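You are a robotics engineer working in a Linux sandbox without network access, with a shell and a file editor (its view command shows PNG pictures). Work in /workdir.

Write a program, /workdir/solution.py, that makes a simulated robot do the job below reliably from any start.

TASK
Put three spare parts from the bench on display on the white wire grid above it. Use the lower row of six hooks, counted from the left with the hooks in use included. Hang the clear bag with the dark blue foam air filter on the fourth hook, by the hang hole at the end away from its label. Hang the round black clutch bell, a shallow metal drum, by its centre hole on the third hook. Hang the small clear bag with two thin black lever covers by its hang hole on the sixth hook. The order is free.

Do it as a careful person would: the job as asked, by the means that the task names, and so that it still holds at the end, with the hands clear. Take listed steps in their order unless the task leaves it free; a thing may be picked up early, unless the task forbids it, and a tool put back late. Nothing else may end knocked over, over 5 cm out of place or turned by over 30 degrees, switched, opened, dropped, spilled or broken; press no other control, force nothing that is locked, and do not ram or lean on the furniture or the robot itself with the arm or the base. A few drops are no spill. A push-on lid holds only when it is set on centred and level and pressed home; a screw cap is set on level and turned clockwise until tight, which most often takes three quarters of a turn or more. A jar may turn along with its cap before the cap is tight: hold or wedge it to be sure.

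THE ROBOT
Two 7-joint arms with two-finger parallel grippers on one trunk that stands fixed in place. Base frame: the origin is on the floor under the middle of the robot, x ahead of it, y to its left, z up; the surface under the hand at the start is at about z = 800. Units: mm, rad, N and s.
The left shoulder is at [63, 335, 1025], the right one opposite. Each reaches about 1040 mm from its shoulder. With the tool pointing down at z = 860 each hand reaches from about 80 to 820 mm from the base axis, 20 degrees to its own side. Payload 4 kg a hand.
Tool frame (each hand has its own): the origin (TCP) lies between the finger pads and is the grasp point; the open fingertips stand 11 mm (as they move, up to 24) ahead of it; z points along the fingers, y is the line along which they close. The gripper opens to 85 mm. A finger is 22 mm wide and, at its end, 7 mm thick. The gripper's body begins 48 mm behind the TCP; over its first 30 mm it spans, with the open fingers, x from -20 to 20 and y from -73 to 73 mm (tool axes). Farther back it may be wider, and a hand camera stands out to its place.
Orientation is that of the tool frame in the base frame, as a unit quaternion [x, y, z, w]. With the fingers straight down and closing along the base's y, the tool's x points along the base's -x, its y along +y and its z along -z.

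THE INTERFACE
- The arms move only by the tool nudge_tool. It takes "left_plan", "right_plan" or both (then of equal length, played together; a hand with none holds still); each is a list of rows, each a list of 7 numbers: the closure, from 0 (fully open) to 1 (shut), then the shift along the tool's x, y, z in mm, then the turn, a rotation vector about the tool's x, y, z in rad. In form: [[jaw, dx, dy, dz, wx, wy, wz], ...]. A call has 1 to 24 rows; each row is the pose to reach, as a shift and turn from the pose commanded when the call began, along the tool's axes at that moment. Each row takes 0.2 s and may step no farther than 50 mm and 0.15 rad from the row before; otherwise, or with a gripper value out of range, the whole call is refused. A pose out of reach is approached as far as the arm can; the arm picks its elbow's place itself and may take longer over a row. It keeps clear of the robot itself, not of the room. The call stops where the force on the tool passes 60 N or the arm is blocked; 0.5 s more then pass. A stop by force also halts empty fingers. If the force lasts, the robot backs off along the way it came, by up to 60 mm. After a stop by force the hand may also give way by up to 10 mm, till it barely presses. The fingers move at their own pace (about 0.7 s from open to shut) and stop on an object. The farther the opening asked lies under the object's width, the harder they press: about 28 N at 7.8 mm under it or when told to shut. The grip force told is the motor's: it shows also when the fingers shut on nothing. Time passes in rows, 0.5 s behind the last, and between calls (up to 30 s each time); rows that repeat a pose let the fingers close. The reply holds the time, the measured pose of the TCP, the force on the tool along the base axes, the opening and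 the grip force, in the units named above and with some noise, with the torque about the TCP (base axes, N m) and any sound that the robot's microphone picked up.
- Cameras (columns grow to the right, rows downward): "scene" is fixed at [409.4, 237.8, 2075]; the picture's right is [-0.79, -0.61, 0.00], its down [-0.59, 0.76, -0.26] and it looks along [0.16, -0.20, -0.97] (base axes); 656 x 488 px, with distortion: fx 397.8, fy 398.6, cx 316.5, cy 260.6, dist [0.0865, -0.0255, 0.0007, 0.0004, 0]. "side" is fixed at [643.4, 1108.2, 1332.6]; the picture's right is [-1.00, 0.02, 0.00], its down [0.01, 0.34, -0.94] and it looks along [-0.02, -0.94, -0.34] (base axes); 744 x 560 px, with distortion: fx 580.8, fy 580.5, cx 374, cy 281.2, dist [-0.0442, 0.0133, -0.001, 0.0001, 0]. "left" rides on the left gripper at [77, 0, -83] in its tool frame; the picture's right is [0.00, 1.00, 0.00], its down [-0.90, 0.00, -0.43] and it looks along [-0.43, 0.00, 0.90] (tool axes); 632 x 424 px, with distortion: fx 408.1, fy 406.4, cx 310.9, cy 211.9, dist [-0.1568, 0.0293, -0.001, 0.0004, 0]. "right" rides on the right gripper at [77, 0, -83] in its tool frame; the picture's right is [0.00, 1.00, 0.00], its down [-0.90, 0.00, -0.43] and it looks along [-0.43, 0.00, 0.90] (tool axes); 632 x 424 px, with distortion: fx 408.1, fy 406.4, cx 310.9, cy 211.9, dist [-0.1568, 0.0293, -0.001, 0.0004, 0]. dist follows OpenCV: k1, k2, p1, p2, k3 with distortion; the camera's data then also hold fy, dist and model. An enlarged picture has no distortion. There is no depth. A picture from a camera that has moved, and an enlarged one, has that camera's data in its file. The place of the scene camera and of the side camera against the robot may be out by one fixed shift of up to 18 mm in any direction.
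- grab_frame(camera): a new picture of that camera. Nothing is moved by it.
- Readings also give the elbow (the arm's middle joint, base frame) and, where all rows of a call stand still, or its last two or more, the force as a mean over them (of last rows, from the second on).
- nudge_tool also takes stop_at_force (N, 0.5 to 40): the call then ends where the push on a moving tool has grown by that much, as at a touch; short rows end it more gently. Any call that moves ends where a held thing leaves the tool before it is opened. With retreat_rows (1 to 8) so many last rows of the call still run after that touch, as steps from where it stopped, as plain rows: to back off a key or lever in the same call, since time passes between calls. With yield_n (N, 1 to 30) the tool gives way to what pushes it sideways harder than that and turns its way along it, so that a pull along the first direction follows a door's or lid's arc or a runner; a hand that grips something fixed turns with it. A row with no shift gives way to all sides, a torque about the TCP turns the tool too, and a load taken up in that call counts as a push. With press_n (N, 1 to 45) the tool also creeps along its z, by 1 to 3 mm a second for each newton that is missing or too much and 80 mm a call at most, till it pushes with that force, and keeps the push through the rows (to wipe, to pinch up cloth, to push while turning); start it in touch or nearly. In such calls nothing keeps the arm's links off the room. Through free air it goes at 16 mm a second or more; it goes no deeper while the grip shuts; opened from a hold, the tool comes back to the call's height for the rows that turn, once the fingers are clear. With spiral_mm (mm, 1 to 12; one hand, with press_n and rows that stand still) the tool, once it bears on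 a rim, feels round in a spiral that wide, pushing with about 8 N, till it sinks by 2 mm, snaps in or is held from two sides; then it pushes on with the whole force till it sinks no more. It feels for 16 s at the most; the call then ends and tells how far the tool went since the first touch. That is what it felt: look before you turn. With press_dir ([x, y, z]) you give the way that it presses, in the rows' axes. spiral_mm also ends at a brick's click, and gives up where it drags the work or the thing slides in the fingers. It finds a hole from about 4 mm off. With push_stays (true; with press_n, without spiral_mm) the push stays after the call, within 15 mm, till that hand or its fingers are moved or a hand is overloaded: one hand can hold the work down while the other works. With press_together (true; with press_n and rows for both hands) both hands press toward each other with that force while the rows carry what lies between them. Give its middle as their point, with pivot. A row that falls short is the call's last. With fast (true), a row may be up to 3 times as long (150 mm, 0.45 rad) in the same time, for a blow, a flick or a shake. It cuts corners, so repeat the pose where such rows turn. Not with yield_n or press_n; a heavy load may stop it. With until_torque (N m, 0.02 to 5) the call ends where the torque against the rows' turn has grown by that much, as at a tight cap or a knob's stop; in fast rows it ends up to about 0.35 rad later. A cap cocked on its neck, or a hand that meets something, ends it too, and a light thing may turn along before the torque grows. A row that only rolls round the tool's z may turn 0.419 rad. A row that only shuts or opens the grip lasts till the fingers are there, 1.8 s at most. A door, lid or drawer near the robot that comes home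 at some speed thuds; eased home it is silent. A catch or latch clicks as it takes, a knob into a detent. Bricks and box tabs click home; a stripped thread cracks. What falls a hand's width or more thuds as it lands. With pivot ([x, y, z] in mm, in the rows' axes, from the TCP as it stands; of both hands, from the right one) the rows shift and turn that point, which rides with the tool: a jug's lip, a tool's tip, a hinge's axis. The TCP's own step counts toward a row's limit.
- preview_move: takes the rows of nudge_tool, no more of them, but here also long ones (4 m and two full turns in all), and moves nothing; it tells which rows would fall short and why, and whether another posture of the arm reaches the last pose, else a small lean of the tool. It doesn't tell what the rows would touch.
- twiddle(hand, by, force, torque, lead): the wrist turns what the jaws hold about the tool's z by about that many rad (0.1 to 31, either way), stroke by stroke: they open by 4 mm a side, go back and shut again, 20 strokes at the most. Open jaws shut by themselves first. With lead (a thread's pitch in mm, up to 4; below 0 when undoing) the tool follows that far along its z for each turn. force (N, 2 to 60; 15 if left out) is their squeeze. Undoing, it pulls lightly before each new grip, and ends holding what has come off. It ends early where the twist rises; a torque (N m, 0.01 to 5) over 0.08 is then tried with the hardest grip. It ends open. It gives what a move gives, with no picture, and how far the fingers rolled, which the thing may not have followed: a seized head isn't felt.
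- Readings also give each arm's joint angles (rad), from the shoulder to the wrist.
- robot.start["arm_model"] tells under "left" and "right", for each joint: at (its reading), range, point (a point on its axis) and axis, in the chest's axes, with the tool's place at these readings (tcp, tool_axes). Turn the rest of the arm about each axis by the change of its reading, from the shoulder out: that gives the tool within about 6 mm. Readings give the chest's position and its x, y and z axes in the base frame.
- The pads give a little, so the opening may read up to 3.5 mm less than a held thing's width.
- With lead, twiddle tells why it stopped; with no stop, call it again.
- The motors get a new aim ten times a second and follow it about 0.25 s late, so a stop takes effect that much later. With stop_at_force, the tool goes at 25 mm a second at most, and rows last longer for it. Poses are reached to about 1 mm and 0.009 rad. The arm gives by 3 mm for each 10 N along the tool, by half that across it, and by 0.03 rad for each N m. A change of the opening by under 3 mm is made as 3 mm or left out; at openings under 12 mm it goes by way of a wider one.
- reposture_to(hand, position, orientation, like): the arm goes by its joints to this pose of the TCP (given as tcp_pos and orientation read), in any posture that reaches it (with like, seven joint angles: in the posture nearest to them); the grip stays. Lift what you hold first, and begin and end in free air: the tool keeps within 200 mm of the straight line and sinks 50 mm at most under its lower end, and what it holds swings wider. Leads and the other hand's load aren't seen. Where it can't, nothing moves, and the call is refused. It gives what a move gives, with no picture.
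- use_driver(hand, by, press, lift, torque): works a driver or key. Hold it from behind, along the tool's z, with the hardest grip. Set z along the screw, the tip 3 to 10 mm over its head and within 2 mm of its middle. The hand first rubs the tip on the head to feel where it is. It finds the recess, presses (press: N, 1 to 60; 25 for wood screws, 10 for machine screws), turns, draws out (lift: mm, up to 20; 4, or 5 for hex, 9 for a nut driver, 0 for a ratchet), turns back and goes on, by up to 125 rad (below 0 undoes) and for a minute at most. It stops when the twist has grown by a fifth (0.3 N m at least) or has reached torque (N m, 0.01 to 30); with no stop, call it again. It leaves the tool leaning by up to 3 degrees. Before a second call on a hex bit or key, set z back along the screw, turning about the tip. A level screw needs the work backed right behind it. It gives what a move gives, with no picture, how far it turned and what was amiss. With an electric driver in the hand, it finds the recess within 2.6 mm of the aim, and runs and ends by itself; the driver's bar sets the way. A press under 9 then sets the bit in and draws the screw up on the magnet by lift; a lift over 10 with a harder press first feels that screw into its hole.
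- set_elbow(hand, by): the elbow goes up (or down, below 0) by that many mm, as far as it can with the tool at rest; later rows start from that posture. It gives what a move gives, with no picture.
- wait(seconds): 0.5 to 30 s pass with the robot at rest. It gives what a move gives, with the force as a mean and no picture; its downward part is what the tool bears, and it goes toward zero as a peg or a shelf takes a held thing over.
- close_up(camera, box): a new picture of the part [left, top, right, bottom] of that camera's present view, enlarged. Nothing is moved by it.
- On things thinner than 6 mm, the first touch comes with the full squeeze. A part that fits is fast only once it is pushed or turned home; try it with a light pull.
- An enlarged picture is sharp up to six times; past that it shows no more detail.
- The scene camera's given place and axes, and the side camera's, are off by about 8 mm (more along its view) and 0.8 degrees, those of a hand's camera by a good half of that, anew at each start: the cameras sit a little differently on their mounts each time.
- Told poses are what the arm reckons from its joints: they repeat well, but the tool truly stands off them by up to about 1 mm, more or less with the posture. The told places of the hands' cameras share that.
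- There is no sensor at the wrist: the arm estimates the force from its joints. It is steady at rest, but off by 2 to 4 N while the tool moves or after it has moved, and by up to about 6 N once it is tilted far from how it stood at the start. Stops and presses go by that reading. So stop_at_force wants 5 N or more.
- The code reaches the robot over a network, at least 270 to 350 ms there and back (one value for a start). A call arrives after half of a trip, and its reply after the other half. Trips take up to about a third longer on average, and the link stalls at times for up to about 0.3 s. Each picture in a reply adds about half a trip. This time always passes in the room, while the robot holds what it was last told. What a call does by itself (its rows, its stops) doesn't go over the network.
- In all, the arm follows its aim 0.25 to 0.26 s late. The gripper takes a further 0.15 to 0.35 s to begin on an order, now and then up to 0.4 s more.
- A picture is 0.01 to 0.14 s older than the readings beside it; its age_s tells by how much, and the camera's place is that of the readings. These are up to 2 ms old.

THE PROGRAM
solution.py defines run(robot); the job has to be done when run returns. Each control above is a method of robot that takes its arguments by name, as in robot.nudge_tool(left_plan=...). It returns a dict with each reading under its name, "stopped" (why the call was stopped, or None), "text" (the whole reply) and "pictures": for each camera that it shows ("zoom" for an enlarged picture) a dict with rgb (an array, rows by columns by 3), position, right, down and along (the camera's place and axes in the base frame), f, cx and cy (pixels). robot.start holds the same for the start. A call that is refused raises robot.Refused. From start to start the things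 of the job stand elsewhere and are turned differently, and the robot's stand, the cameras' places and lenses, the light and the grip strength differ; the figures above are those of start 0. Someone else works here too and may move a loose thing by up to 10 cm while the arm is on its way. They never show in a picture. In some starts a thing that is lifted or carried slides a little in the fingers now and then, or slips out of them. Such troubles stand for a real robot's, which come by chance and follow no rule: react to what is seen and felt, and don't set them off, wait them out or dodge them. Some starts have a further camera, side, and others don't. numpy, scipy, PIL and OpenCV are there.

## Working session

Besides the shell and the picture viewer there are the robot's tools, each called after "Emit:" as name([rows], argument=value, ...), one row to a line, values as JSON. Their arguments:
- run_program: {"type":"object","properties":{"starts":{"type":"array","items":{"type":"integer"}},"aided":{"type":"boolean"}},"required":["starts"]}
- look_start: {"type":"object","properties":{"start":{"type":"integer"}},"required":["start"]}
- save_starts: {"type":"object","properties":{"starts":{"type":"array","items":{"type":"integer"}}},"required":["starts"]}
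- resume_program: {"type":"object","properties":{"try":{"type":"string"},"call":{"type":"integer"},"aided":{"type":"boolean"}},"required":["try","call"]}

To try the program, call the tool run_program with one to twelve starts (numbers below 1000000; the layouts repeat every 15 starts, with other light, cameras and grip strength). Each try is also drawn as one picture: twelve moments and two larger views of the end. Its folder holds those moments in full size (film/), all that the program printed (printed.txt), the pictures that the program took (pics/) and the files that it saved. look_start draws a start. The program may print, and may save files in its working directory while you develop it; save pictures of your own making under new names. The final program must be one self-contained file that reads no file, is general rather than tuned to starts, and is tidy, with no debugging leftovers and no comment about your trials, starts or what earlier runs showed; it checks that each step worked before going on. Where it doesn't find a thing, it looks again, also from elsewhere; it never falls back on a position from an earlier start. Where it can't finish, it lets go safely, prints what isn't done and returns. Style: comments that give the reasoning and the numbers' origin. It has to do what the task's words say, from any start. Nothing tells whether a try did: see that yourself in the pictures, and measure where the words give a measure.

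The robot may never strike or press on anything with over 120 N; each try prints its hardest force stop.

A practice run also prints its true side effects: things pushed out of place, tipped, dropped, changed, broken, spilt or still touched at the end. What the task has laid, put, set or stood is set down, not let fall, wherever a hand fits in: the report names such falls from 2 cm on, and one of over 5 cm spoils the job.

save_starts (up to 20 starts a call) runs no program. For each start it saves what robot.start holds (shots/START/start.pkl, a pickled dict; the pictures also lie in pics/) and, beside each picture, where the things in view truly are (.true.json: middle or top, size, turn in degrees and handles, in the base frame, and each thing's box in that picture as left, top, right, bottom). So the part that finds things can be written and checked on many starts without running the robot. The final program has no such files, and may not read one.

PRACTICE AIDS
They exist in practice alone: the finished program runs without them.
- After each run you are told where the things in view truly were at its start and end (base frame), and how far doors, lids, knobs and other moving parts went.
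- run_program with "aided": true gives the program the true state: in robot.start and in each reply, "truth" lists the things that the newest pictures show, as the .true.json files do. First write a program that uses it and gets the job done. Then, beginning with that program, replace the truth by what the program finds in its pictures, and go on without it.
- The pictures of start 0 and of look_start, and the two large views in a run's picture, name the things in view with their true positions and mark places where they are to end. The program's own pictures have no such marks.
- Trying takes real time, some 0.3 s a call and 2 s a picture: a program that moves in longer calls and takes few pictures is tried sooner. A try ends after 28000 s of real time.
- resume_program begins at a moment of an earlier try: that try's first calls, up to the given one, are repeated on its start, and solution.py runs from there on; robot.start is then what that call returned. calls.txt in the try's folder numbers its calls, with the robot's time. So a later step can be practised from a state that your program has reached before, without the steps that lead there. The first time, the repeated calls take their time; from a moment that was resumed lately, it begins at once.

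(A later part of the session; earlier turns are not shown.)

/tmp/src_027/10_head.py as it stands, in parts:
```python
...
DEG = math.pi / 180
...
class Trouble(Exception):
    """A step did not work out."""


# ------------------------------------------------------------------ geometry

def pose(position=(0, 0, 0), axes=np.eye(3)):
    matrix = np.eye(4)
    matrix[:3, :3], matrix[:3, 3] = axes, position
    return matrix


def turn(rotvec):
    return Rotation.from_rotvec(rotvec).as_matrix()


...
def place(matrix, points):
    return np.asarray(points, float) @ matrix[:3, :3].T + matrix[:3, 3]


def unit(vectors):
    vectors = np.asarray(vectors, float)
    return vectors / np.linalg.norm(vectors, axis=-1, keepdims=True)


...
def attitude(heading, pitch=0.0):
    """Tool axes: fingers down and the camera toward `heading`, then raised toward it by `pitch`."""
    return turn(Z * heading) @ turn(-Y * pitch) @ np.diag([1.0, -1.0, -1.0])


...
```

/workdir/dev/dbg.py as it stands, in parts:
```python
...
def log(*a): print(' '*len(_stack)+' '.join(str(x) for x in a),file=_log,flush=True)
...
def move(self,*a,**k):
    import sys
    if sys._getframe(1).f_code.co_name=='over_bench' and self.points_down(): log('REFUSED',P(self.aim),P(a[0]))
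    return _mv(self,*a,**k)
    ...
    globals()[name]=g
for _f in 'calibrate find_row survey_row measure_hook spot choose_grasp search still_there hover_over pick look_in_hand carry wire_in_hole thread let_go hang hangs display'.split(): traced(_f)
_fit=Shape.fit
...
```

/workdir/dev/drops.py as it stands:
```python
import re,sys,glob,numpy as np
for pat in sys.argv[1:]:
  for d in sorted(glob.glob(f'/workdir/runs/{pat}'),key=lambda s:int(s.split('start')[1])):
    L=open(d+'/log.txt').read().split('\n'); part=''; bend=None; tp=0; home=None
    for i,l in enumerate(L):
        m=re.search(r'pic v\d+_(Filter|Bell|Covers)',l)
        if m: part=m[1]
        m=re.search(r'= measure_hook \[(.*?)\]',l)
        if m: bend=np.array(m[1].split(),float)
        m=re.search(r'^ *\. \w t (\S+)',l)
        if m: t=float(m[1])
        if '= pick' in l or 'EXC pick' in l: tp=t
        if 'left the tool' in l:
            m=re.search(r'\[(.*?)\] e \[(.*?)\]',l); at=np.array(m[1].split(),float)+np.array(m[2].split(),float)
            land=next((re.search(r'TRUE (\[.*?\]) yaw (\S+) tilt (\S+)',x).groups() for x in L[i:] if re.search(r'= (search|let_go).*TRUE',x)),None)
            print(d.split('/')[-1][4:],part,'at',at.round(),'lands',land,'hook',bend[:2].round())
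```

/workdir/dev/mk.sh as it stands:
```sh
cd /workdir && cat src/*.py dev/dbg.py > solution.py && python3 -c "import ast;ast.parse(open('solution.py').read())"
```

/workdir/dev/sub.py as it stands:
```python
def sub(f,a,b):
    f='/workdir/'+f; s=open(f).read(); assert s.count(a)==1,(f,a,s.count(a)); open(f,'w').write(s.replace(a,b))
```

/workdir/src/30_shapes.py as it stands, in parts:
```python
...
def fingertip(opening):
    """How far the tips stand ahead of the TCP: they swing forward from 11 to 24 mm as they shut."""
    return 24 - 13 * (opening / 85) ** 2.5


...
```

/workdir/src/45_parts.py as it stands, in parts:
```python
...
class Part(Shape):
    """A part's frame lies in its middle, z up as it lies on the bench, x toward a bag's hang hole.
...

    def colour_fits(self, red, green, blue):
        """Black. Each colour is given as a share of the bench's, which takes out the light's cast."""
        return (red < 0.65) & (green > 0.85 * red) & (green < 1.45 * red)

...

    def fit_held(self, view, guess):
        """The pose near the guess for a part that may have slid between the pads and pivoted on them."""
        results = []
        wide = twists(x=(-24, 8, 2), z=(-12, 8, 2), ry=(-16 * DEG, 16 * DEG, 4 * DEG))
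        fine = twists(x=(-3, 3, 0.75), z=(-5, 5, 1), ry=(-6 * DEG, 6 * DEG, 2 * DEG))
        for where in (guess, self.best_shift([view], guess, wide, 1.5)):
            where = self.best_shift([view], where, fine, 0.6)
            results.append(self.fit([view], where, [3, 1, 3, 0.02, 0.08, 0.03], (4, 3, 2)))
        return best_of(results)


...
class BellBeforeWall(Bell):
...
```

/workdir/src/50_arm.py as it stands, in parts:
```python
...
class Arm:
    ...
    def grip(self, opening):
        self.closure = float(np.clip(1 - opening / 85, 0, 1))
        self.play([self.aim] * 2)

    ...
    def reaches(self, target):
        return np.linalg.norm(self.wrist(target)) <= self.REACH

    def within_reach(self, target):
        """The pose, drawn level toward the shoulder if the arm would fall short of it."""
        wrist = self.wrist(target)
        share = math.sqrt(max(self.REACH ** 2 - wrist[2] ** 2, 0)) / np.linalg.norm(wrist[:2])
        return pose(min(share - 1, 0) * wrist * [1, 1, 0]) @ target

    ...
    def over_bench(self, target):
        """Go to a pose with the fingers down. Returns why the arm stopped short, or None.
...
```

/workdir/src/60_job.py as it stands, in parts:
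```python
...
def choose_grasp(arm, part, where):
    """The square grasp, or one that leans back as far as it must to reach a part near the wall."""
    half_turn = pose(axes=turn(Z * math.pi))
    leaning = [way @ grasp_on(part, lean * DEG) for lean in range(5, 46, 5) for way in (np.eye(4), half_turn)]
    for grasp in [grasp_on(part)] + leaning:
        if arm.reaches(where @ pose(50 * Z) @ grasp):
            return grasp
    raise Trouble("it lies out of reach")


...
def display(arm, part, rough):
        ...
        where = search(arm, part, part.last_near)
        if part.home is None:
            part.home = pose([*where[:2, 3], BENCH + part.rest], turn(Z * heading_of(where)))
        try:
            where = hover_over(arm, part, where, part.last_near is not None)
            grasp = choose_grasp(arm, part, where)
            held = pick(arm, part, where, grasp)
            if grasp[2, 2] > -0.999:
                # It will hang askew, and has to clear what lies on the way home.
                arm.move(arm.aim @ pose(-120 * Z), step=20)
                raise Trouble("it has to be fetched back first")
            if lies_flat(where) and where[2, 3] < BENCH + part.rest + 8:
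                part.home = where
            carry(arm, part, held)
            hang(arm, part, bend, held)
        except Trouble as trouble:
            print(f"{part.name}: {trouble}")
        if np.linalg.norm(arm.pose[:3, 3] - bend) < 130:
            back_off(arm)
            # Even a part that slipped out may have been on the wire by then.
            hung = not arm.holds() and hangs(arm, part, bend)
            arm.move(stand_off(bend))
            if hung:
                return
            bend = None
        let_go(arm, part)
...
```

```bash
cd /workdir; python3 dev/drops.py '02[2-8]_*' '01[5-9]_*' 2>&1 | tail -60
```

```text
start2 Bell at [470. 422. 970.] lands ('[455.0, 419.0, 812.0]', '-27.0', '0') hook [981. 275.]
start2 Bell at [452. 419. 902.] lands ('[455.0, 422.0, 812.0]', '-32.0', '0') hook [981. 275.]
start2 Covers at [ 572. -168.  917.] lands ('[565.0, -159.0, 811.0]', '25.0', '4') hook [ 980. -175.]
start3 Bell at [ 719.  245. 1039.] lands ('[734.0, 233.0, 812.0]', '-83.0', '0') hook [930. 175.]
start3 Covers at [505. 102. 961.] lands None hook [ 930. -274.]
start3 Filter at [ 624.  264. 1027.] lands ('[625.0, 267.0, 808.0]', '-8.0', '0') hook [930.  25.]
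start3 Filter at [ 669.  210. 1142.] lands ('[836.0, 205.0, 829.0]', '-2.0', '13') hook [930.  25.]
start3 Bell at [ 452.  381. 1000.] lands ('[438.0, 380.0, 812.0]', '256.0', '0') hook [930. 174.]
start27 Filter at [559. 360. 896.] lands ('[534.0, 359.0, 808.0]', '3.0', '0') hook [931. 125.]
start27 Filter at [555. 330. 921.] lands ('[518.0, 344.0, 808.0]', '0.0', '0') hook [931. 125.]
start105 Bell at [581. 310. 931.] lands ('[590.0, 307.0, 812.0]', '114.0', '0') hook [930. 225.]
start105 Bell at [654. 288. 987.] lands ('[617.0, 300.0, 812.0]', '116.0', '0') hook [930. 225.]
start105 Covers at [322. -79. 886.] lands ('[318.0, -98.0, 808.0]', '-23.0', '0') hook [ 930. -225.]
start105 Covers at [ 471. -162.  925.] lands ('[481.0, -144.0, 808.0]', '5.0', '0') hook [ 930. -225.]
start105 Covers at [ 562. -262.  932.] lands ('[567.0, -239.0, 812.0]', '-6.0', '13') hook [ 930. -225.]
start105 Covers at [ 567. -245.  909.] lands ('[566.0, -233.0, 813.0]', '-3.0', '3') hook [ 930. -225.]
start112 Covers at [ 738. -262. 1019.] lands ('[778.0, -264.0, 812.0]', '25.0', '5') hook [ 931. -227.]
start112 Covers at [ 871. -226. 1090.] lands None hook [ 931. -227.]
start120 Covers at [ 550. -248.  930.] lands ('[553.0, -263.0, 808.0]', '0.0', '0') hook [ 930. -225.]
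start120 Covers at [ 580. -310.  930.] lands ('[592.0, -306.0, 808.0]', '15.0', '0') hook [ 930. -225.]
start121 Filter at [ 605.  306. 1048.] lands ('[599.0, 320.0, 826.0]', '1.0', '13') hook [931.  75.]
start121 Filter at [565. 265. 977.] lands None hook [931.  75.]
start121 Covers at [ 744.  -73. 1108.] lands None hook [ 930. -226.]
start122 Filter at [653. 360. 896.] lands None hook [981. 124.]
start123 Bell at [302. 364. 896.] lands None hook [930. 176.]
start124 Bell at [392. 354. 934.] lands ('[381.0, 355.0, 812.0]', '103.0', '0') hook [930. 225.]
start124 Bell at [377. 356. 903.] lands ('[376.0, 371.0, 812.0]', '111.0', '0') hook [930. 225.]
start124 Covers at [ 535. -231.  924.] lands ('[538.0, -236.0, 812.0]', '19.0', '5') hook [ 929. -224.]
start124 Covers at [ 576. -302.  929.] lands ('[580.0, -329.0, 808.0]', '3.0', '0') hook [ 929. -224.]
start204 Bell at [378.  35. 903.] lands ('[380.0, 34.0, 812.0]', '254.0', '0') hook [930. 174.]
start204 Bell at [378.  36. 903.] lands ('[381.0, 35.0, 812.0]', '253.0', '0') hook [930. 174.]
start205 Covers at [ 442. -279.  942.] lands ('[427.0, -250.0, 808.0]', '50.0', '0') hook [ 930. -275.]
start207 Covers at [ 577. -294.  929.] lands ('[587.0, -270.0, 808.0]', '0.0', '0') hook [ 930. -176.]
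start207 Covers at [ 725. -240. 1011.] lands ('[822.0, -234.0, 811.0]', '-50.0', '3') hook [ 930. -176.]
start209 Filter at [605. 279. 840.] lands ('[576.0, 267.0, 808.0]', '-2.0', '0') hook [931.  75.]
start209 Covers at [ 578. -300.  928.] lands ('[591.0, -290.0, 808.0]', '-2.0', '0') hook [ 930. -224.]
start209 Covers at [ 774. -250. 1038.] lands ('[919.0, -224.0, 808.0]', '17.0', '0') hook [ 930. -224.]
start210 Bell at [309. 407. 895.] lands ('[312.0, 404.0, 812.0]', '139.0', '0') hook [930. 224.]
Traceback (most recent call last):
  File "/workdir/dev/drops.py", line 4, in <module>
    L=open(d+'/log.txt').read().split('\n'); part=''; bend=None; tp=0; home=None
      ~~~~^^^^^^^^^^^^^^
FileNotFoundError: [Errno 2] No such file or directory: '/workdir/runs/016_start105/log.txt'
```

```bash
cd /workdir; cp -r src /tmp/src_030; cat > /tmp/e.py <<'E'
exec(open('dev/sub.py').read())
sub('src/10_head.py','''    """A step did not work out."""
''','''    """A step did not work out."""


class OutOfReach(Trouble):
    """The hand cannot get to a part as it lies."""
''')
sub('src/45_parts.py','''    def colour_fits(self, red, green, blue):
        """Black.''','''    def catch(self, away):
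        """Where a fingertip comes down to draw it against the way `away`: behind its nearer end."""
        length, width, _ = self.extent.max(axis=0)
        return np.array([-math.copysign(0.6 * length, away[0]), math.copysign(width + 18, away[1]), -self.rest])

    def colour_fits(self, red, green, blue):
        """Black.''')
sub('src/45_parts.py','''    def fit_held(self, view, guess):
        return Part.fit_held(BellBeforeWall()''','''    def catch(self, away):
        """Inside the drum, between the hub and the near wall."""
        return self.floor * Z - 22 * away

    def fit_held(self, view, guess):
        return Part.fit_held(BellBeforeWall()''')
sub('src/60_job.py','''    raise Trouble("it lies out of reach")
''','''    raise OutOfReach("it lies out of reach")


def draw_nearer(arm, part, where):
    """Rake a part that lies too far off and crosswise. Drawn by one end, it turns toward the arm."""
    away = unit((where[:3, 3] - arm.shoulder) * [1, 1, 0])
    catch, heading = place(where, part.catch(away @ where[:3, :3])), math.atan2(away[1], away[0])
    # The rear corner of the shut fingertips goes there. Past 60 degrees the wrist comes too low.
    hands = [pose(catch, attitude(heading, lean * DEG)) @ pose([11, 0, -fingertip(0)]) for lean in range(20, 61, 5)]
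    hand = next((hand for hand in hands if arm.reaches(pose(50 * Z) @ hand)), None)
    if hand is None:
        raise OutOfReach("it lies out of reach")
    above = pose(50 * Z) @ hand
    arm.over_bench(above @ pose(-120 * Z))
    arm.grip(0)
    if not arm.move(above, stop_at_force=10) and arm.move(pose(-15 * Z) @ hand, step=8, stop_at_force=6):
        # 3 mm up, the fingers do not take the cloth along.
        arm.move(pose(3 * Z) @ arm.aim)
        arm.move(pose(-(40 + part.extent.max()) * away) @ arm.aim, step=10, stop_at_force=8)
    arm.move(pose(40 * Z) @ arm.aim)
    arm.grip(85)
''')
sub('src/60_job.py','''                # It will hang askew, and has to clear what lies on the way home.
                arm.move(arm.aim @ pose(-120 * Z), step=20)
''','''                # As the hand comes upright, an end up to 80 mm from the grasp dips by as much as this lifts it.
                arm.move(arm.aim @ pose(-80 * math.tan(math.acos(-grasp[2, 2])) * Z), step=20)
''')
sub('src/60_job.py','''        except Trouble as trouble:
            print(f"{part.name}: {trouble}")
        if np.linalg''','''        except OutOfReach:
            print(f"{part.name}: it has to be drawn nearer first")
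            draw_nearer(arm, part, where)
        except Trouble as trouble:
            print(f"{part.name}: {trouble}")
        if np.linalg''')
sub('dev/dbg.py','choose_grasp search','choose_grasp draw_nearer search')
E
python3 /tmp/e.py
cat > dev/drop2.py <<'E'

# ---- development only: lays the part down far off and crosswise, to practise the recovery
_drop={'left':{}, 'rng':None}
_thread=thread
def thread(arm,part,bend,held):
    if _drop['rng'] is None: _drop['rng']=np.random.default_rng(int(arm.first_picture['rgb'].sum())%100000)
    rng=_drop['rng']
    n=_drop['left'].setdefault(part.name,{'Filter':1,'Bell':0,'Covers':2}[type(part).__name__])
    if n==0: return _thread(arm,part,bend,held)
    _drop['left'][part.name]-=1
    xy=np.array([rng.uniform(790,bend[0]-10),bend[1]+(rng.uniform(0,200) if arm.sign<0 else rng.uniform(-130,200))])
    x,y=xy-arm.shoulder[:2]
    axes=attitude(math.atan2(y,x),45*DEG)@turn(Z*(rng.choice([-1,1])*90+rng.uniform(-25,25))*DEG)
    t=arm.within_reach(pose([*xy,875 if arm.sign<0 else 900],axes))
    arm.move(pose(40*Z)@t@pose(-100*Z),t)
    arm.grip(85)
    log('HARNESS left the tool',t[:3,3],'e [0 0 0]')
    arm.move(pose(40*Z)@t@pose(-100*Z),arm.turning_place)
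    raise Trouble('harness')
E
cat src/*.py dev/dbg.py dev/drop2.py > solution.py; python3 -m pyflakes solution.py 2>/dev/null | head; python3 -c "import ast;ast.parse(open('solution.py').read())"
```

```text
(no output)
```

Emit:
run_program(starts=[200,201,202,203,206,208], aided=true)

```text
start 200: the program ran to its end; ended at 769 s after 330 calls; force stops 0; side effects: yellow cloth hook was pushed out of place; picture: runs/033_start200/film.png
truly, at the start (base frame, mm): air filter pack middle [621.0, 330.0, 808.0], turned -90.0 degrees; fourth lower bench hook top [980.0, 75.0, 1130.0], turned -90.0 degrees; clutch bell middle [429.0, 431.0, 812.0], turned 124.0 degrees; third lower bench hook top [980.0, 225.0, 1130.0], turned -90.0 degrees; lever cover pack middle [400.0, -109.0, 808.0], turned -14.0 degrees; sixth lower bench hook top [980.0, -225.0, 1130.0], turned -90.0 degrees
truly, at the end (base frame, mm): air filter pack middle [965.0, 75.0, 1027.0], turned -90.0 degrees; fourth lower bench hook top [980.0, 75.0, 1130.0], turned -90.0 degrees; clutch bell middle [962.0, 225.0, 1123.0], turned 90.0 degrees; third lower bench hook top [980.0, 225.0, 1130.0], turned -90.0 degrees; lever cover pack middle [695.0, -173.0, 815.0], turned -6.0 degrees; sixth lower bench hook top [980.0, -225.0, 1130.0], turned -90.0 degrees; indicator bulb middle [650.0, -476.0, 832.0], turned 180.0 degrees; indicator bulb middle [650.0, -511.0, 832.0], turned 180.0 degrees; blackened bulb middle [650.0, -546.0, 832.0], turned 180.0 degrees; front brake pad pack middle [632.0, 476.0, 805.0], turned -87.0 degrees; bulb rack middle [650.0, -530.0, 812.0], turned 180.0 degrees; bearing pack middle [624.0, 629.0, 806.0], turned -93.0 degrees
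truly, parts that move: plugs drawer slides from 0 (shut) to 330 (open) mm: 0 at the start, 0 to 0 on the way, 0 at the end; sundries drawer slides from 0 (shut) to 330 (open) mm: 0 at the start, 0 to 0 on the way, 0 at the end; tester power switch turns from -12 (shut) to 12 (open) degrees: -12 at the start, -12 to -12 on the way, -12 at the end; degreaser spray bottle trigger turns from 0 (shut) to 20 (open) degrees: -0 at the start, -0 to -0 on the way, -0 at the end; test button slides from 0 (shut) to 4 (open) mm: -0 at the start, -0 to -0 on the way, -0 at the end
the bag with the air filter: harness
the bag with the air filter: seen hanging on hook 4
the clutch bell: seen hanging on hook 3
the bag of lever covers: harness
the bag of lever covers: it has to be drawn nearer first
the bag of lever covers: it has to be drawn nearer first
the bag of lever covers: it was not found on the bench
the bag of lever covers: it was not found on the bench
NOT DONE: the bag of lever covers is not on hook 6

start 201: the program ran to its end; ended at 2037 s after 1015 calls; force stops 0; side effects: yellow cloth hook tipped; yellow cloth was pushed out of place; picture: runs/033_start201/film.png
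truly, at the start (base frame, mm): air filter pack middle [623.0, 260.0, 808.0], turned -90.0 degrees; fourth lower bench hook top [1030.0, 25.0, 1130.0], turned -90.0 degrees; clutch bell middle [486.0, 42.0, 812.0], turned -166.0 degrees; third lower bench hook top [1030.0, 175.0, 1130.0], turned -90.0 degrees; lever cover pack middle [421.0, -134.0, 808.0], turned 86.0 degrees; sixth lower bench hook top [1030.0, -275.0, 1130.0], turned -90.0 degrees
truly, at the end (base frame, mm): air filter pack middle [1009.0, 26.0, 1027.0], turned -90.0 degrees; fourth lower bench hook top [1030.0, 25.0, 1130.0], turned -90.0 degrees; clutch bell middle [1011.0, 175.0, 1123.0], turned -90.0 degrees; third lower bench hook top [1030.0, 175.0, 1130.0], turned -90.0 degrees; lever cover pack middle [1015.0, -275.0, 1065.0], turned -90.0 degrees; sixth lower bench hook top [1030.0, -275.0, 1130.0], turned -90.0 degrees; front brake pad pack middle [634.0, 406.0, 805.0], turned -87.0 degrees; indicator bulb middle [700.0, -527.0, 832.0], turned 180.0 degrees; indicator bulb middle [700.0, -562.0, 832.0], turned 180.0 degrees; blackened bulb middle [700.0, -597.0, 832.0], turned 180.0 degrees; bulb rack middle [700.0, -580.0, 812.0], turned 180.0 degrees; sundries drawer middle [493.0, -382.0, 679.0], slid to 0.0 (shut 0.0, open 330.0)
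truly, parts that move: sundries drawer slides from 0 (shut) to 330 (open) mm: 0 at the start, 0 to 0 on the way, 0 at the end; plugs drawer slides from 0 (shut) to 330 (open) mm: 0 at the start, 0 to 0 on the way, 0 at the end; brakes drawer slides from 0 (shut) to 330 (open) mm: 0 at the start, 0 to 0 on the way, 0 at the end; degreaser spray bottle trigger turns from 0 (shut) to 20 (open) degrees: -0 at the start, -0 to -0 on the way, -0 at the end; tester power switch turns from -12 (shut) to 12 (open) degrees: -12 at the start, -12 to -12 on the way, -12 at the end; parts scale tare button slides from 0 (shut) to 2 (open) mm: -0 at the start, -0 to -0 on the way, -0 at the end; test button slides from 0 (shut) to 4 (open) mm: -0 at the start, -0 to -0 on the way, -0 at the end
the bag with the air filter: harness
the bag with the air filter: it has to be drawn nearer first
the bag with the air filter: it has to be fetched back first
the bag with the air filter: its hole did not go over the hook
the bag with the air filter: its hole did not go over the hook
the bag with the air filter: its hole did not go over the hook
the bag with the air filter: it no longer lay under the hand
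the bag with the air filter: it no longer lay under the hand
the bag with the air filter: its hole did not go over the hook
the bag with the air filter: its hole did not go over the hook
the bag with the air filter: its hole did not go over the hook
the bag with the air filter: it no longer lay under the hand
the bag with the air filter: it no longer lay under the hand
the bag with the air filter: its hole did not go over the hook
the bag with the air filter: it no longer lay under the hand
the bag with the air filter: it kept getting away
the clutch bell: seen hanging on hook 3
the bag of lever covers: harness
the bag of lever covers: it has to be drawn nearer first
the bag of lever covers: it has to be fetched back first
the bag of lever covers: harness
the bag of lever covers: it has to be drawn nearer first
the bag of lever covers: it has to be fetched back first
the bag of lever covers: seen hanging on hook 6
the bag with the air filter: seen hanging on hook 4

start 202: the program ran to its end; ended at 935 s after 410 calls; force stops 0; side effects: none; picture: runs/033_start202/film.png
truly, at the start (base frame, mm): air filter pack middle [532.0, 310.0, 808.0], turned -90.0 degrees; fourth lower bench hook top [980.0, 75.0, 1130.0], turned -90.0 degrees; clutch bell middle [340.0, 463.0, 812.0], turned 45.0 degrees; third lower bench hook top [980.0, 225.0, 1130.0], turned -90.0 degrees; lever cover pack middle [350.0, -64.0, 808.0], turned -52.0 degrees; sixth lower bench hook top [980.0, -225.0, 1130.0], turned -90.0 degrees
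truly, at the end (base frame, mm): air filter pack middle [965.0, 75.0, 1027.0], turned -90.0 degrees; fourth lower bench hook top [980.0, 75.0, 1130.0], turned -90.0 degrees; clutch bell middle [961.0, 224.0, 1123.0], turned 91.0 degrees; third lower bench hook top [980.0, 225.0, 1130.0], turned -90.0 degrees; lever cover pack middle [964.0, -225.0, 1065.0], turned -90.0 degrees; sixth lower bench hook top [980.0, -225.0, 1130.0], turned -90.0 degrees; front brake pad pack middle [543.0, 456.0, 805.0], turned -87.0 degrees; bearing pack middle [535.0, 609.0, 806.0], turned -93.0 degrees; indicator bulb middle [650.0, -476.0, 832.0], turned 180.0 degrees; indicator bulb middle [650.0, -511.0, 832.0], turned 180.0 degrees; blackened bulb middle [650.0, -546.0, 832.0], turned 180.0 degrees; bulb rack middle [650.0, -530.0, 812.0], turned 180.0 degrees
truly, parts that move: plugs drawer slides from 0 (shut) to 330 (open) mm: 0 at the start, 0 to 0 on the way, 0 at the end; sundries drawer slides from 0 (shut) to 330 (open) mm: 0 at the start, 0 to 0 on the way, 0 at the end; degreaser spray bottle trigger turns from 0 (shut) to 20 (open) degrees: -0 at the start, -0 to -0 on the way, -0 at the end; tester power switch turns from -12 (shut) to 12 (open) degrees: -12 at the start, -12 to -12 on the way, -12 at the end; test button slides from 0 (shut) to 4 (open) mm: -0 at the start, -0 to -0 on the way, -0 at the end
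the bag with the air filter: harness
the bag with the air filter: it has to be drawn nearer first
the bag with the air filter: it has to be drawn nearer first
the bag with the air filter: it has to be fetched back first
the bag with the air filter: seen hanging on hook 4
the clutch bell: seen hanging on hook 3
the bag of lever covers: harness
the bag of lever covers: it has to be drawn nearer first
the bag of lever covers: it has to be fetched back first
the bag of lever covers: harness
the bag of lever covers: it has to be drawn nearer first
the bag of lever covers: it has to be fetched back first
the bag of lever covers: seen hanging on hook 6

start 203: the program ran to its end; ended at 2343 s after 824 calls; force stops 0; side effects: yellow cloth hook tipped; stock tray was pushed out of place; yellow cloth was pushed out of place; picture: runs/033_start203/film.png
truly, at the start (base frame, mm): air filter pack middle [520.0, 360.0, 808.0], turned -90.0 degrees; fourth lower bench hook top [980.0, 125.0, 1130.0], turned -90.0 degrees; clutch bell middle [312.0, 379.0, 812.0], turned 71.0 degrees; third lower bench hook top [980.0, 275.0, 1130.0], turned -90.0 degrees; lever cover pack middle [430.0, 44.0, 808.0], turned 169.0 degrees; sixth lower bench hook top [980.0, -175.0, 1130.0], turned -90.0 degrees
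truly, at the end (base frame, mm): air filter pack middle [966.0, 125.0, 1027.0], turned -90.0 degrees; fourth lower bench hook top [980.0, 125.0, 1130.0], turned -90.0 degrees; clutch bell middle [961.0, 274.0, 1123.0], turned 90.0 degrees; third lower bench hook top [980.0, 275.0, 1130.0], turned -90.0 degrees; lever cover pack middle [449.0, 17.0, 836.0], turned 133.0 degrees; sixth lower bench hook top [980.0, -175.0, 1130.0], turned -90.0 degrees; front brake pad pack middle [531.0, 506.0, 805.0], turned -87.0 degrees; bearing pack middle [523.0, 659.0, 806.0], turned -93.0 degrees; blackened bulb middle [650.0, -496.0, 832.0], turned 180.0 degrees; indicator bulb middle [650.0, -461.0, 832.0], turned 180.0 degrees; indicator bulb middle [650.0, -426.0, 832.0], turned 180.0 degrees; bulb rack middle [650.0, -480.0, 812.0], turned 180.0 degrees; 743 drive belt pack middle [543.0, 202.0, 811.0], turned -89.0 degrees
truly, parts that move: plugs drawer slides from 0 (shut) to 330 (open) mm: 0 at the start, 0 to 0 on the way, 0 at the end; sundries drawer slides from 0 (shut) to 330 (open) mm: 0 at the start, 0 to 0 on the way, 0 at the end; tester power switch turns from -12 (shut) to 12 (open) degrees: -12 at the start, -12 to -12 on the way, -12 at the end; degreaser spray bottle trigger turns from 0 (shut) to 20 (open) degrees: -0 at the start, -0 to -0 on the way, -0 at the end; test button slides from 0 (shut) to 4 (open) mm: -0 at the start, -0 to -0 on the way, -0 at the end
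the bag with the air filter: harness
the bag with the air filter: it has to be fetched back first
the bag with the air filter: it has to be drawn nearer first
the bag with the air filter: seen hanging on hook 4
the clutch bell: it slid toward the fingertips
the clutch bell: seen hanging on hook 3
the bag of lever covers: it was not in the fingers
the bag of lever covers: harness
the bag of lever covers: it has to be drawn nearer first
the bag of lever covers: it has to be drawn nearer first
the bag of lever covers: it no longer lay under the hand
the bag of lever covers: harness
the bag of lever covers: it has to be drawn nearer first
the bag of lever covers: it has to be drawn nearer first
the bag of lever covers: it was not found on the bench
the bag of lever covers: it has to be drawn nearer first
the bag of lever covers: it was not seen clearly in the hand
the bag of lever covers: it slid toward the fingertips
the bag of lever covers: it no longer lay under the hand
the bag of lever covers: it no longer lay under the hand
the bag of lever covers: it no longer lay under the hand
the bag of lever covers: it no longer lay under the hand
the bag of lever covers: it was no longer where it had been seen
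the bag of lever covers: it was not seen clearly in the hand
the bag of lever covers: it was no longer where it had been seen
the bag of lever covers: it was no longer where it had been seen
the bag of lever covers: it was no longer where it had been seen
the bag of lever covers: it was no longer where it had been seen
the bag of lever covers: it was no longer where it had been seen
the bag of lever covers: it was no longer where it had been seen
the bag of lever covers: it kept getting away
NOT DONE: the bag of lever covers is not on hook 6

start 206: the program ran to its end; ended at 1360 s after 555 calls; force stops 0; side effects: spray tipped; stock tray was pushed out of place; spray was pushed out of place; belt pack was pushed out of place; yellow cloth was pushed out of place; picture: runs/033_start206/film.png
truly, at the start (base frame, mm): air filter pack middle [524.0, 310.0, 808.0], turned -90.0 degrees; fourth lower bench hook top [980.0, 75.0, 1130.0], turned -90.0 degrees; clutch bell middle [317.0, 320.0, 812.0], turned -47.0 degrees; third lower bench hook top [980.0, 225.0, 1130.0], turned -90.0 degrees; lever cover pack middle [353.0, 116.0, 808.0], turned -33.0 degrees; sixth lower bench hook top [980.0, -225.0, 1130.0], turned -90.0 degrees
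truly, at the end (base frame, mm): air filter pack middle [965.0, 75.0, 1027.0], turned -90.0 degrees; fourth lower bench hook top [980.0, 75.0, 1130.0], turned -90.0 degrees; clutch bell middle [962.0, 225.0, 1123.0], turned -90.0 degrees; third lower bench hook top [980.0, 225.0, 1130.0], turned -90.0 degrees; lever cover pack middle [963.0, -225.0, 1065.0], turned -90.0 degrees; sixth lower bench hook top [980.0, -225.0, 1130.0], turned -90.0 degrees; front brake pad pack middle [535.0, 456.0, 805.0], turned -87.0 degrees; bearing pack middle [527.0, 609.0, 806.0], turned -93.0 degrees; indicator bulb middle [650.0, -476.0, 832.0], turned 180.0 degrees; indicator bulb middle [650.0, -511.0, 832.0], turned 180.0 degrees; blackened bulb middle [650.0, -546.0, 832.0], turned 180.0 degrees; bulb rack middle [650.0, -530.0, 812.0], turned 180.0 degrees; stock slip pad middle [503.0, 780.0, 804.0], turned -87.0 degrees; 743 drive belt pack middle [511.0, 173.0, 811.0], turned -68.0 degrees
truly, parts that move: plugs drawer slides from 0 (shut) to 330 (open) mm: 0 at the start, 0 to 0 on the way, 0 at the end; sundries drawer slides from 0 (shut) to 330 (open) mm: 0 at the start, 0 to 0 on the way, 0 at the end; degreaser spray bottle trigger turns from 0 (shut) to 20 (open) degrees: -0 at the start, -0 to -0 on the way, -0 at the end; tester power switch turns from -12 (shut) to 12 (open) degrees: -12 at the start, -12 to -12 on the way, -12 at the end; test button slides from 0 (shut) to 4 (open) mm: -0 at the start, -0 to -0 on the way, -0 at the end
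the bag with the air filter: harness
the bag with the air filter: it has to be drawn nearer first
the bag with the air filter: it has to be drawn nearer first
the bag with the air filter: it has to be fetched back first
the bag with the air filter: seen hanging on hook 4
the clutch bell: seen hanging on hook 3
the bag of lever covers: harness
the bag of lever covers: it has to be drawn nearer first
the bag of lever covers: it has to be fetched back first
the bag of lever covers: it was not in the fingers
the bag of lever covers: harness
the bag of lever covers: it has to be drawn nearer first
the bag of lever covers: it has to be drawn nearer first
the bag of lever covers: it was no longer where it had been seen
the bag of lever covers: it no longer lay under the hand
the bag of lever covers: it no longer lay under the hand
the bag of lever covers: it no longer lay under the hand
the bag of lever covers: it was no longer where it had been seen
the bag of lever covers: it no longer lay under the hand
the bag of lever covers: it no longer lay under the hand
the bag of lever covers: it no longer lay under the hand
the bag of lever covers: it kept getting away
the bag of lever covers: it no longer lay under the hand
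the bag of lever covers: it has to be fetched back first
the bag of lever covers: seen hanging on hook 6

start 208: the program ran to its end; ended at 926 s after 419 calls; force stops 0; side effects: yellow cloth hook was pushed out of place; picture: runs/033_start208/film.png
truly, at the start (base frame, mm): air filter pack middle [583.0, 310.0, 808.0], turned -90.0 degrees; fourth lower bench hook top [980.0, 75.0, 1130.0], turned -90.0 degrees; clutch bell middle [312.0, 451.0, 812.0], turned 71.0 degrees; third lower bench hook top [980.0, 225.0, 1130.0], turned -90.0 degrees; lever cover pack middle [356.0, -67.0, 808.0], turned -15.0 degrees; sixth lower bench hook top [980.0, -225.0, 1130.0], turned -90.0 degrees
truly, at the end (base frame, mm): air filter pack middle [963.0, 75.0, 1027.0], turned -90.0 degrees; fourth lower bench hook top [980.0, 75.0, 1130.0], turned -90.0 degrees; clutch bell middle [961.0, 225.0, 1123.0], turned 90.0 degrees; third lower bench hook top [980.0, 225.0, 1130.0], turned -90.0 degrees; lever cover pack middle [965.0, -225.0, 1065.0], turned -90.0 degrees; sixth lower bench hook top [980.0, -225.0, 1130.0], turned -90.0 degrees; front brake pad pack middle [594.0, 456.0, 805.0], turned -87.0 degrees; bearing pack middle [586.0, 609.0, 806.0], turned -93.0 degrees; indicator bulb middle [650.0, -476.0, 832.0], turned 180.0 degrees; indicator bulb middle [650.0, -511.0, 832.0], turned 180.0 degrees; blackened bulb middle [650.0, -546.0, 832.0], turned 180.0 degrees; bulb rack middle [650.0, -530.0, 812.0], turned 180.0 degrees
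truly, parts that move: plugs drawer slides from 0 (shut) to 330 (open) mm: 0 at the start, 0 to 0 on the way, 0 at the end; sundries drawer slides from 0 (shut) to 330 (open) mm: 0 at the start, 0 to 0 on the way, 0 at the end; degreaser spray bottle trigger turns from 0 (shut) to 20 (open) degrees: -0 at the start, -0 to -0 on the way, -0 at the end; tester power switch turns from -12 (shut) to 12 (open) degrees: -12 at the start, -12 to -12 on the way, -12 at the end; test button slides from 0 (shut) to 4 (open) mm: -0 at the start, -0 to -0 on the way, -0 at the end
the bag with the air filter: harness
the bag with the air filter: it has to be drawn nearer first
the bag with the air filter: it has to be fetched back first
the bag with the air filter: seen hanging on hook 4
the clutch bell: seen hanging on hook 3
the bag of lever covers: harness
the bag of lever covers: it has to be drawn nearer first
the bag of lever covers: it has to be drawn nearer first
the bag of lever covers: it has to be fetched back first
the bag of lever covers: harness
the bag of lever covers: it has to be drawn nearer first
the bag of lever covers: it has to be fetched back first
the bag of lever covers: seen hanging on hook 6
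```

```bash
cd /workdir; for s in 200 201 202 203 206 208; do echo == $s; grep -B9 "= draw_nearer" runs/033_start$s/log.txt | grep -v "pic v\|fit \|= spot\|EXC" | awk '/= search/{print substr($0,1,130)} /stopped|fell short/{sub(/w [0-9.]+ q.*stopped/,"STOP"); print substr($0,1,120)} /= draw_nearer/{print substr($0,1,100)}'; done
```

```text
== 200
  . r t 485.0 [ 888.9 -160.9  807.6] e [ 0.1  0.6 21.5] F [-1.1, -0.4, 0.4] STOP in row 8 (right hand): the force on the
 = draw_nearer None TRUE [771.0, -152.0, 814.0] yaw 89.0 tilt 15 cpu 0.0
  . r t 526.3 [ 814.9 -182.6  801.6] e [ 0.6  1.  27.1] F [1.2, -0.2, -0.7] STOP in row 8 (right hand): the force on the
 = draw_nearer None TRUE [695.0, -173.0, 815.0] yaw 84.0 tilt 16 cpu 0.0
== 201
  . l t 221.6 [889.3 -71.1 815.3] e [1.1 0.2 9.2] F [2.9, 0.6, 3.0] STOP in row 9 (left hand): the force on the tool cha
 = draw_nearer None TRUE [747.0, -100.0, 814.0] yaw 120.0 tilt 0 cpu 0.0
  . r t 1607.0 [ 909.5 -269.7  813.2] e [ 0.4 -0.3 15.8] F [-0.5, 3.8, -0.1] STOP in row 9 (right hand): the force on th
 = draw_nearer None TRUE [814.0, -228.0, 808.0] yaw 231.0 tilt 0 cpu 0.1
  . r t 1794.4 [967.7 -94.1 811. ] e [ 0.3  0.4 15.3] F [-1.1, 4.5, 1.4] STOP in row 9 (right hand): the force on the to
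 = draw_nearer None TRUE [909.0, -162.0, 808.0] yaw 153.0 tilt 0 cpu 0.1
== 202
  . l t 188.8 [936.7 -60.5 809.4] e [ 0.2 -1.  18.8] F [1.9, 1.1, 3.6] STOP in row 9 (left hand): the force on the tool 
 = draw_nearer None TRUE [853.0, 52.0, 830.0] yaw 23.0 tilt 24 cpu 0.0
  . l t 226.8 [816.9 -21.1 805.2] e [ 0.6 -1.  21.6] F [1.2, -0.5, 2.4] STOP in row 8 (left hand): the force on the tool
 = draw_nearer None TRUE [759.0, 73.0, 827.0] yaw -2.0 tilt 26 cpu 0.1
  . r t 594.4 [914.   14.9 808.6] e [ 0.5 -0.2 18.8] F [-1.1, 1.8, 2.8] STOP in row 9 (right hand): the force on the too
 = draw_nearer None TRUE [856.0, -62.0, 808.0] yaw 157.0 tilt 0 cpu 0.0
  . r t 778.9 [ 945.2 -102.2  808.6] e [ 1.3 -0.1 19.1] F [-0.2, 2.1, 2.1] STOP in row 9 (right hand): the force on the 
 = draw_nearer None TRUE [850.0, -74.0, 808.0] yaw 64.0 tilt 0 cpu 0.0
== 203
  . l t 240.6 [859.  370.7 813.4] e [ 0.5  0.2 17. ] F [-0.1, 0.8, -0.2] STOP in row 9 (left hand): the force on the too
 = draw_nearer None TRUE [729.0, 279.0, 812.0] yaw -43.0 tilt 0 cpu 0.0
  . r t 687.9 [860.5 -65.2 814.7] e [ 0.9 -0.5 14.4] F [-0.7, 1.4, 0.7] STOP in row 9 (right hand): the force on the too
 = draw_nearer None TRUE [737.0, -65.0, 817.0] yaw 87.0 tilt 11 cpu 0.0
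  . r t 738.6 [778.3 -98.9 811.5] e [ 0.5 -1.  18.5] F [-0.9, 1.3, 1.6] STOP in row 8 (right hand): the force on the too
 = draw_nearer None TRUE [665.0, -87.0, 823.0] yaw 71.0 tilt 16 cpu 0.0
 = search [ 905.9 -111.5  821.4][ 14.6   1.  107.2] TRUE [906.0, -111.0, 822.0] yaw 109.0 tilt 13 cpu 19.7
 = draw_nearer None TRUE [896.0, -121.0, 822.0] yaw 113.0 tilt 15 cpu 0.0
  . r t 934.5 [913.1 -75.7 820.2] e [0.5 0.8 8.2] F [-1.1, 0.1, 0.9] STOP in row 9 (right hand): the force on the tool c
 = draw_nearer None TRUE [802.0, -141.0, 823.0] yaw 103.0 tilt 21 cpu 0.1
  . r t 1104.2 [ 846.2 -163.1  810.6] e [ 0.6  0.3 20.9] F [-0.6, -0.1, 1.8] STOP in row 8 (right hand): the force on th
 = draw_nearer None TRUE [723.0, -153.0, 821.0] yaw 76.0 tilt 13 cpu 0.1
== 206
  . l t 200.0 [952.2 -31.2 799.7] e [-0.6 -0.5 31.6] F [2.2, 0.9, 0.4] STOP in row 6 (left hand): the force on the tool 
 = draw_nearer None TRUE [835.0, 89.0, 825.0] yaw 238.0 tilt 25 cpu 0.0
  . l t 240.4 [845.9   7.7 803.4] e [ 1.   0.4 22.2] F [0.0, 1.3, 1.8] STOP in row 8 (left hand): the force on the tool 
 = draw_nearer None TRUE [775.0, 107.0, 825.0] yaw 183.0 tilt 25 cpu 0.0
  . r t 620.6 [ 977.  -239.1  812.4] e [ 0.6 -0.5 15.4] F [-0.5, -1.2, 1.9] STOP in row 9 (right hand): the force on the
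 = draw_nearer None TRUE [894.0, -196.0, 808.0] yaw 229.0 tilt 0 cpu 0.0
  . r t 862.1 [874.8 -72.4 812.8] e [ 0.5 -0.5 16.5] F [-0.7, 0.1, 0.7] STOP in row 8 (right hand): the force on the too
 = draw_nearer None TRUE [767.0, -61.0, 813.0] yaw 261.0 tilt 13 cpu 0.0
  . r t 899.2 [ 804.6 -100.5  808.7] e [ 0.7 -0.7 20.5] F [-0.4, -0.5, 1.3] STOP in row 8 (right hand): the force on the
 = draw_nearer None TRUE [698.0, -88.0, 813.0] yaw 255.0 tilt 13 cpu 0.0
== 208
  . l t 214.7 [ 848.2 -152.8  814.2] e [ 0.2 -0.4 10.8] F [0.8, 2.9, 1.0] STOP in row 9 (left hand): the force on the to
 = draw_nearer None TRUE [821.0, -30.0, 813.0] yaw -10.0 tilt 3 cpu 0.0
  . r t 574.4 [ 959.6 -211.2  812.1] e [ 0.7 -0.8 16.9] F [-0.8, -0.8, 1.3] STOP in row 9 (right hand): the force on the
 = draw_nearer None TRUE [864.0, -174.0, 810.0] yaw 240.0 tilt 4 cpu 0.0
  . r t 608.1 [ 882.6 -225.2  811.6] e [ 1.  -0.3 18.8] F [-2.2, 0.8, 2.9] STOP in row 9 (right hand): the force on the 
 = draw_nearer None TRUE [827.0, -186.0, 811.0] yaw 209.0 tilt 4 cpu 0.0
  . r t 783.0 [ 876.  -220.9  812.6] e [-0.  -0.6 17.4] F [-0.5, 0.5, 1.8] STOP in row 8 (right hand): the force on the 
 = draw_nearer None TRUE [777.0, -190.0, 813.0] yaw 238.0 tilt 14 cpu 0.0
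```

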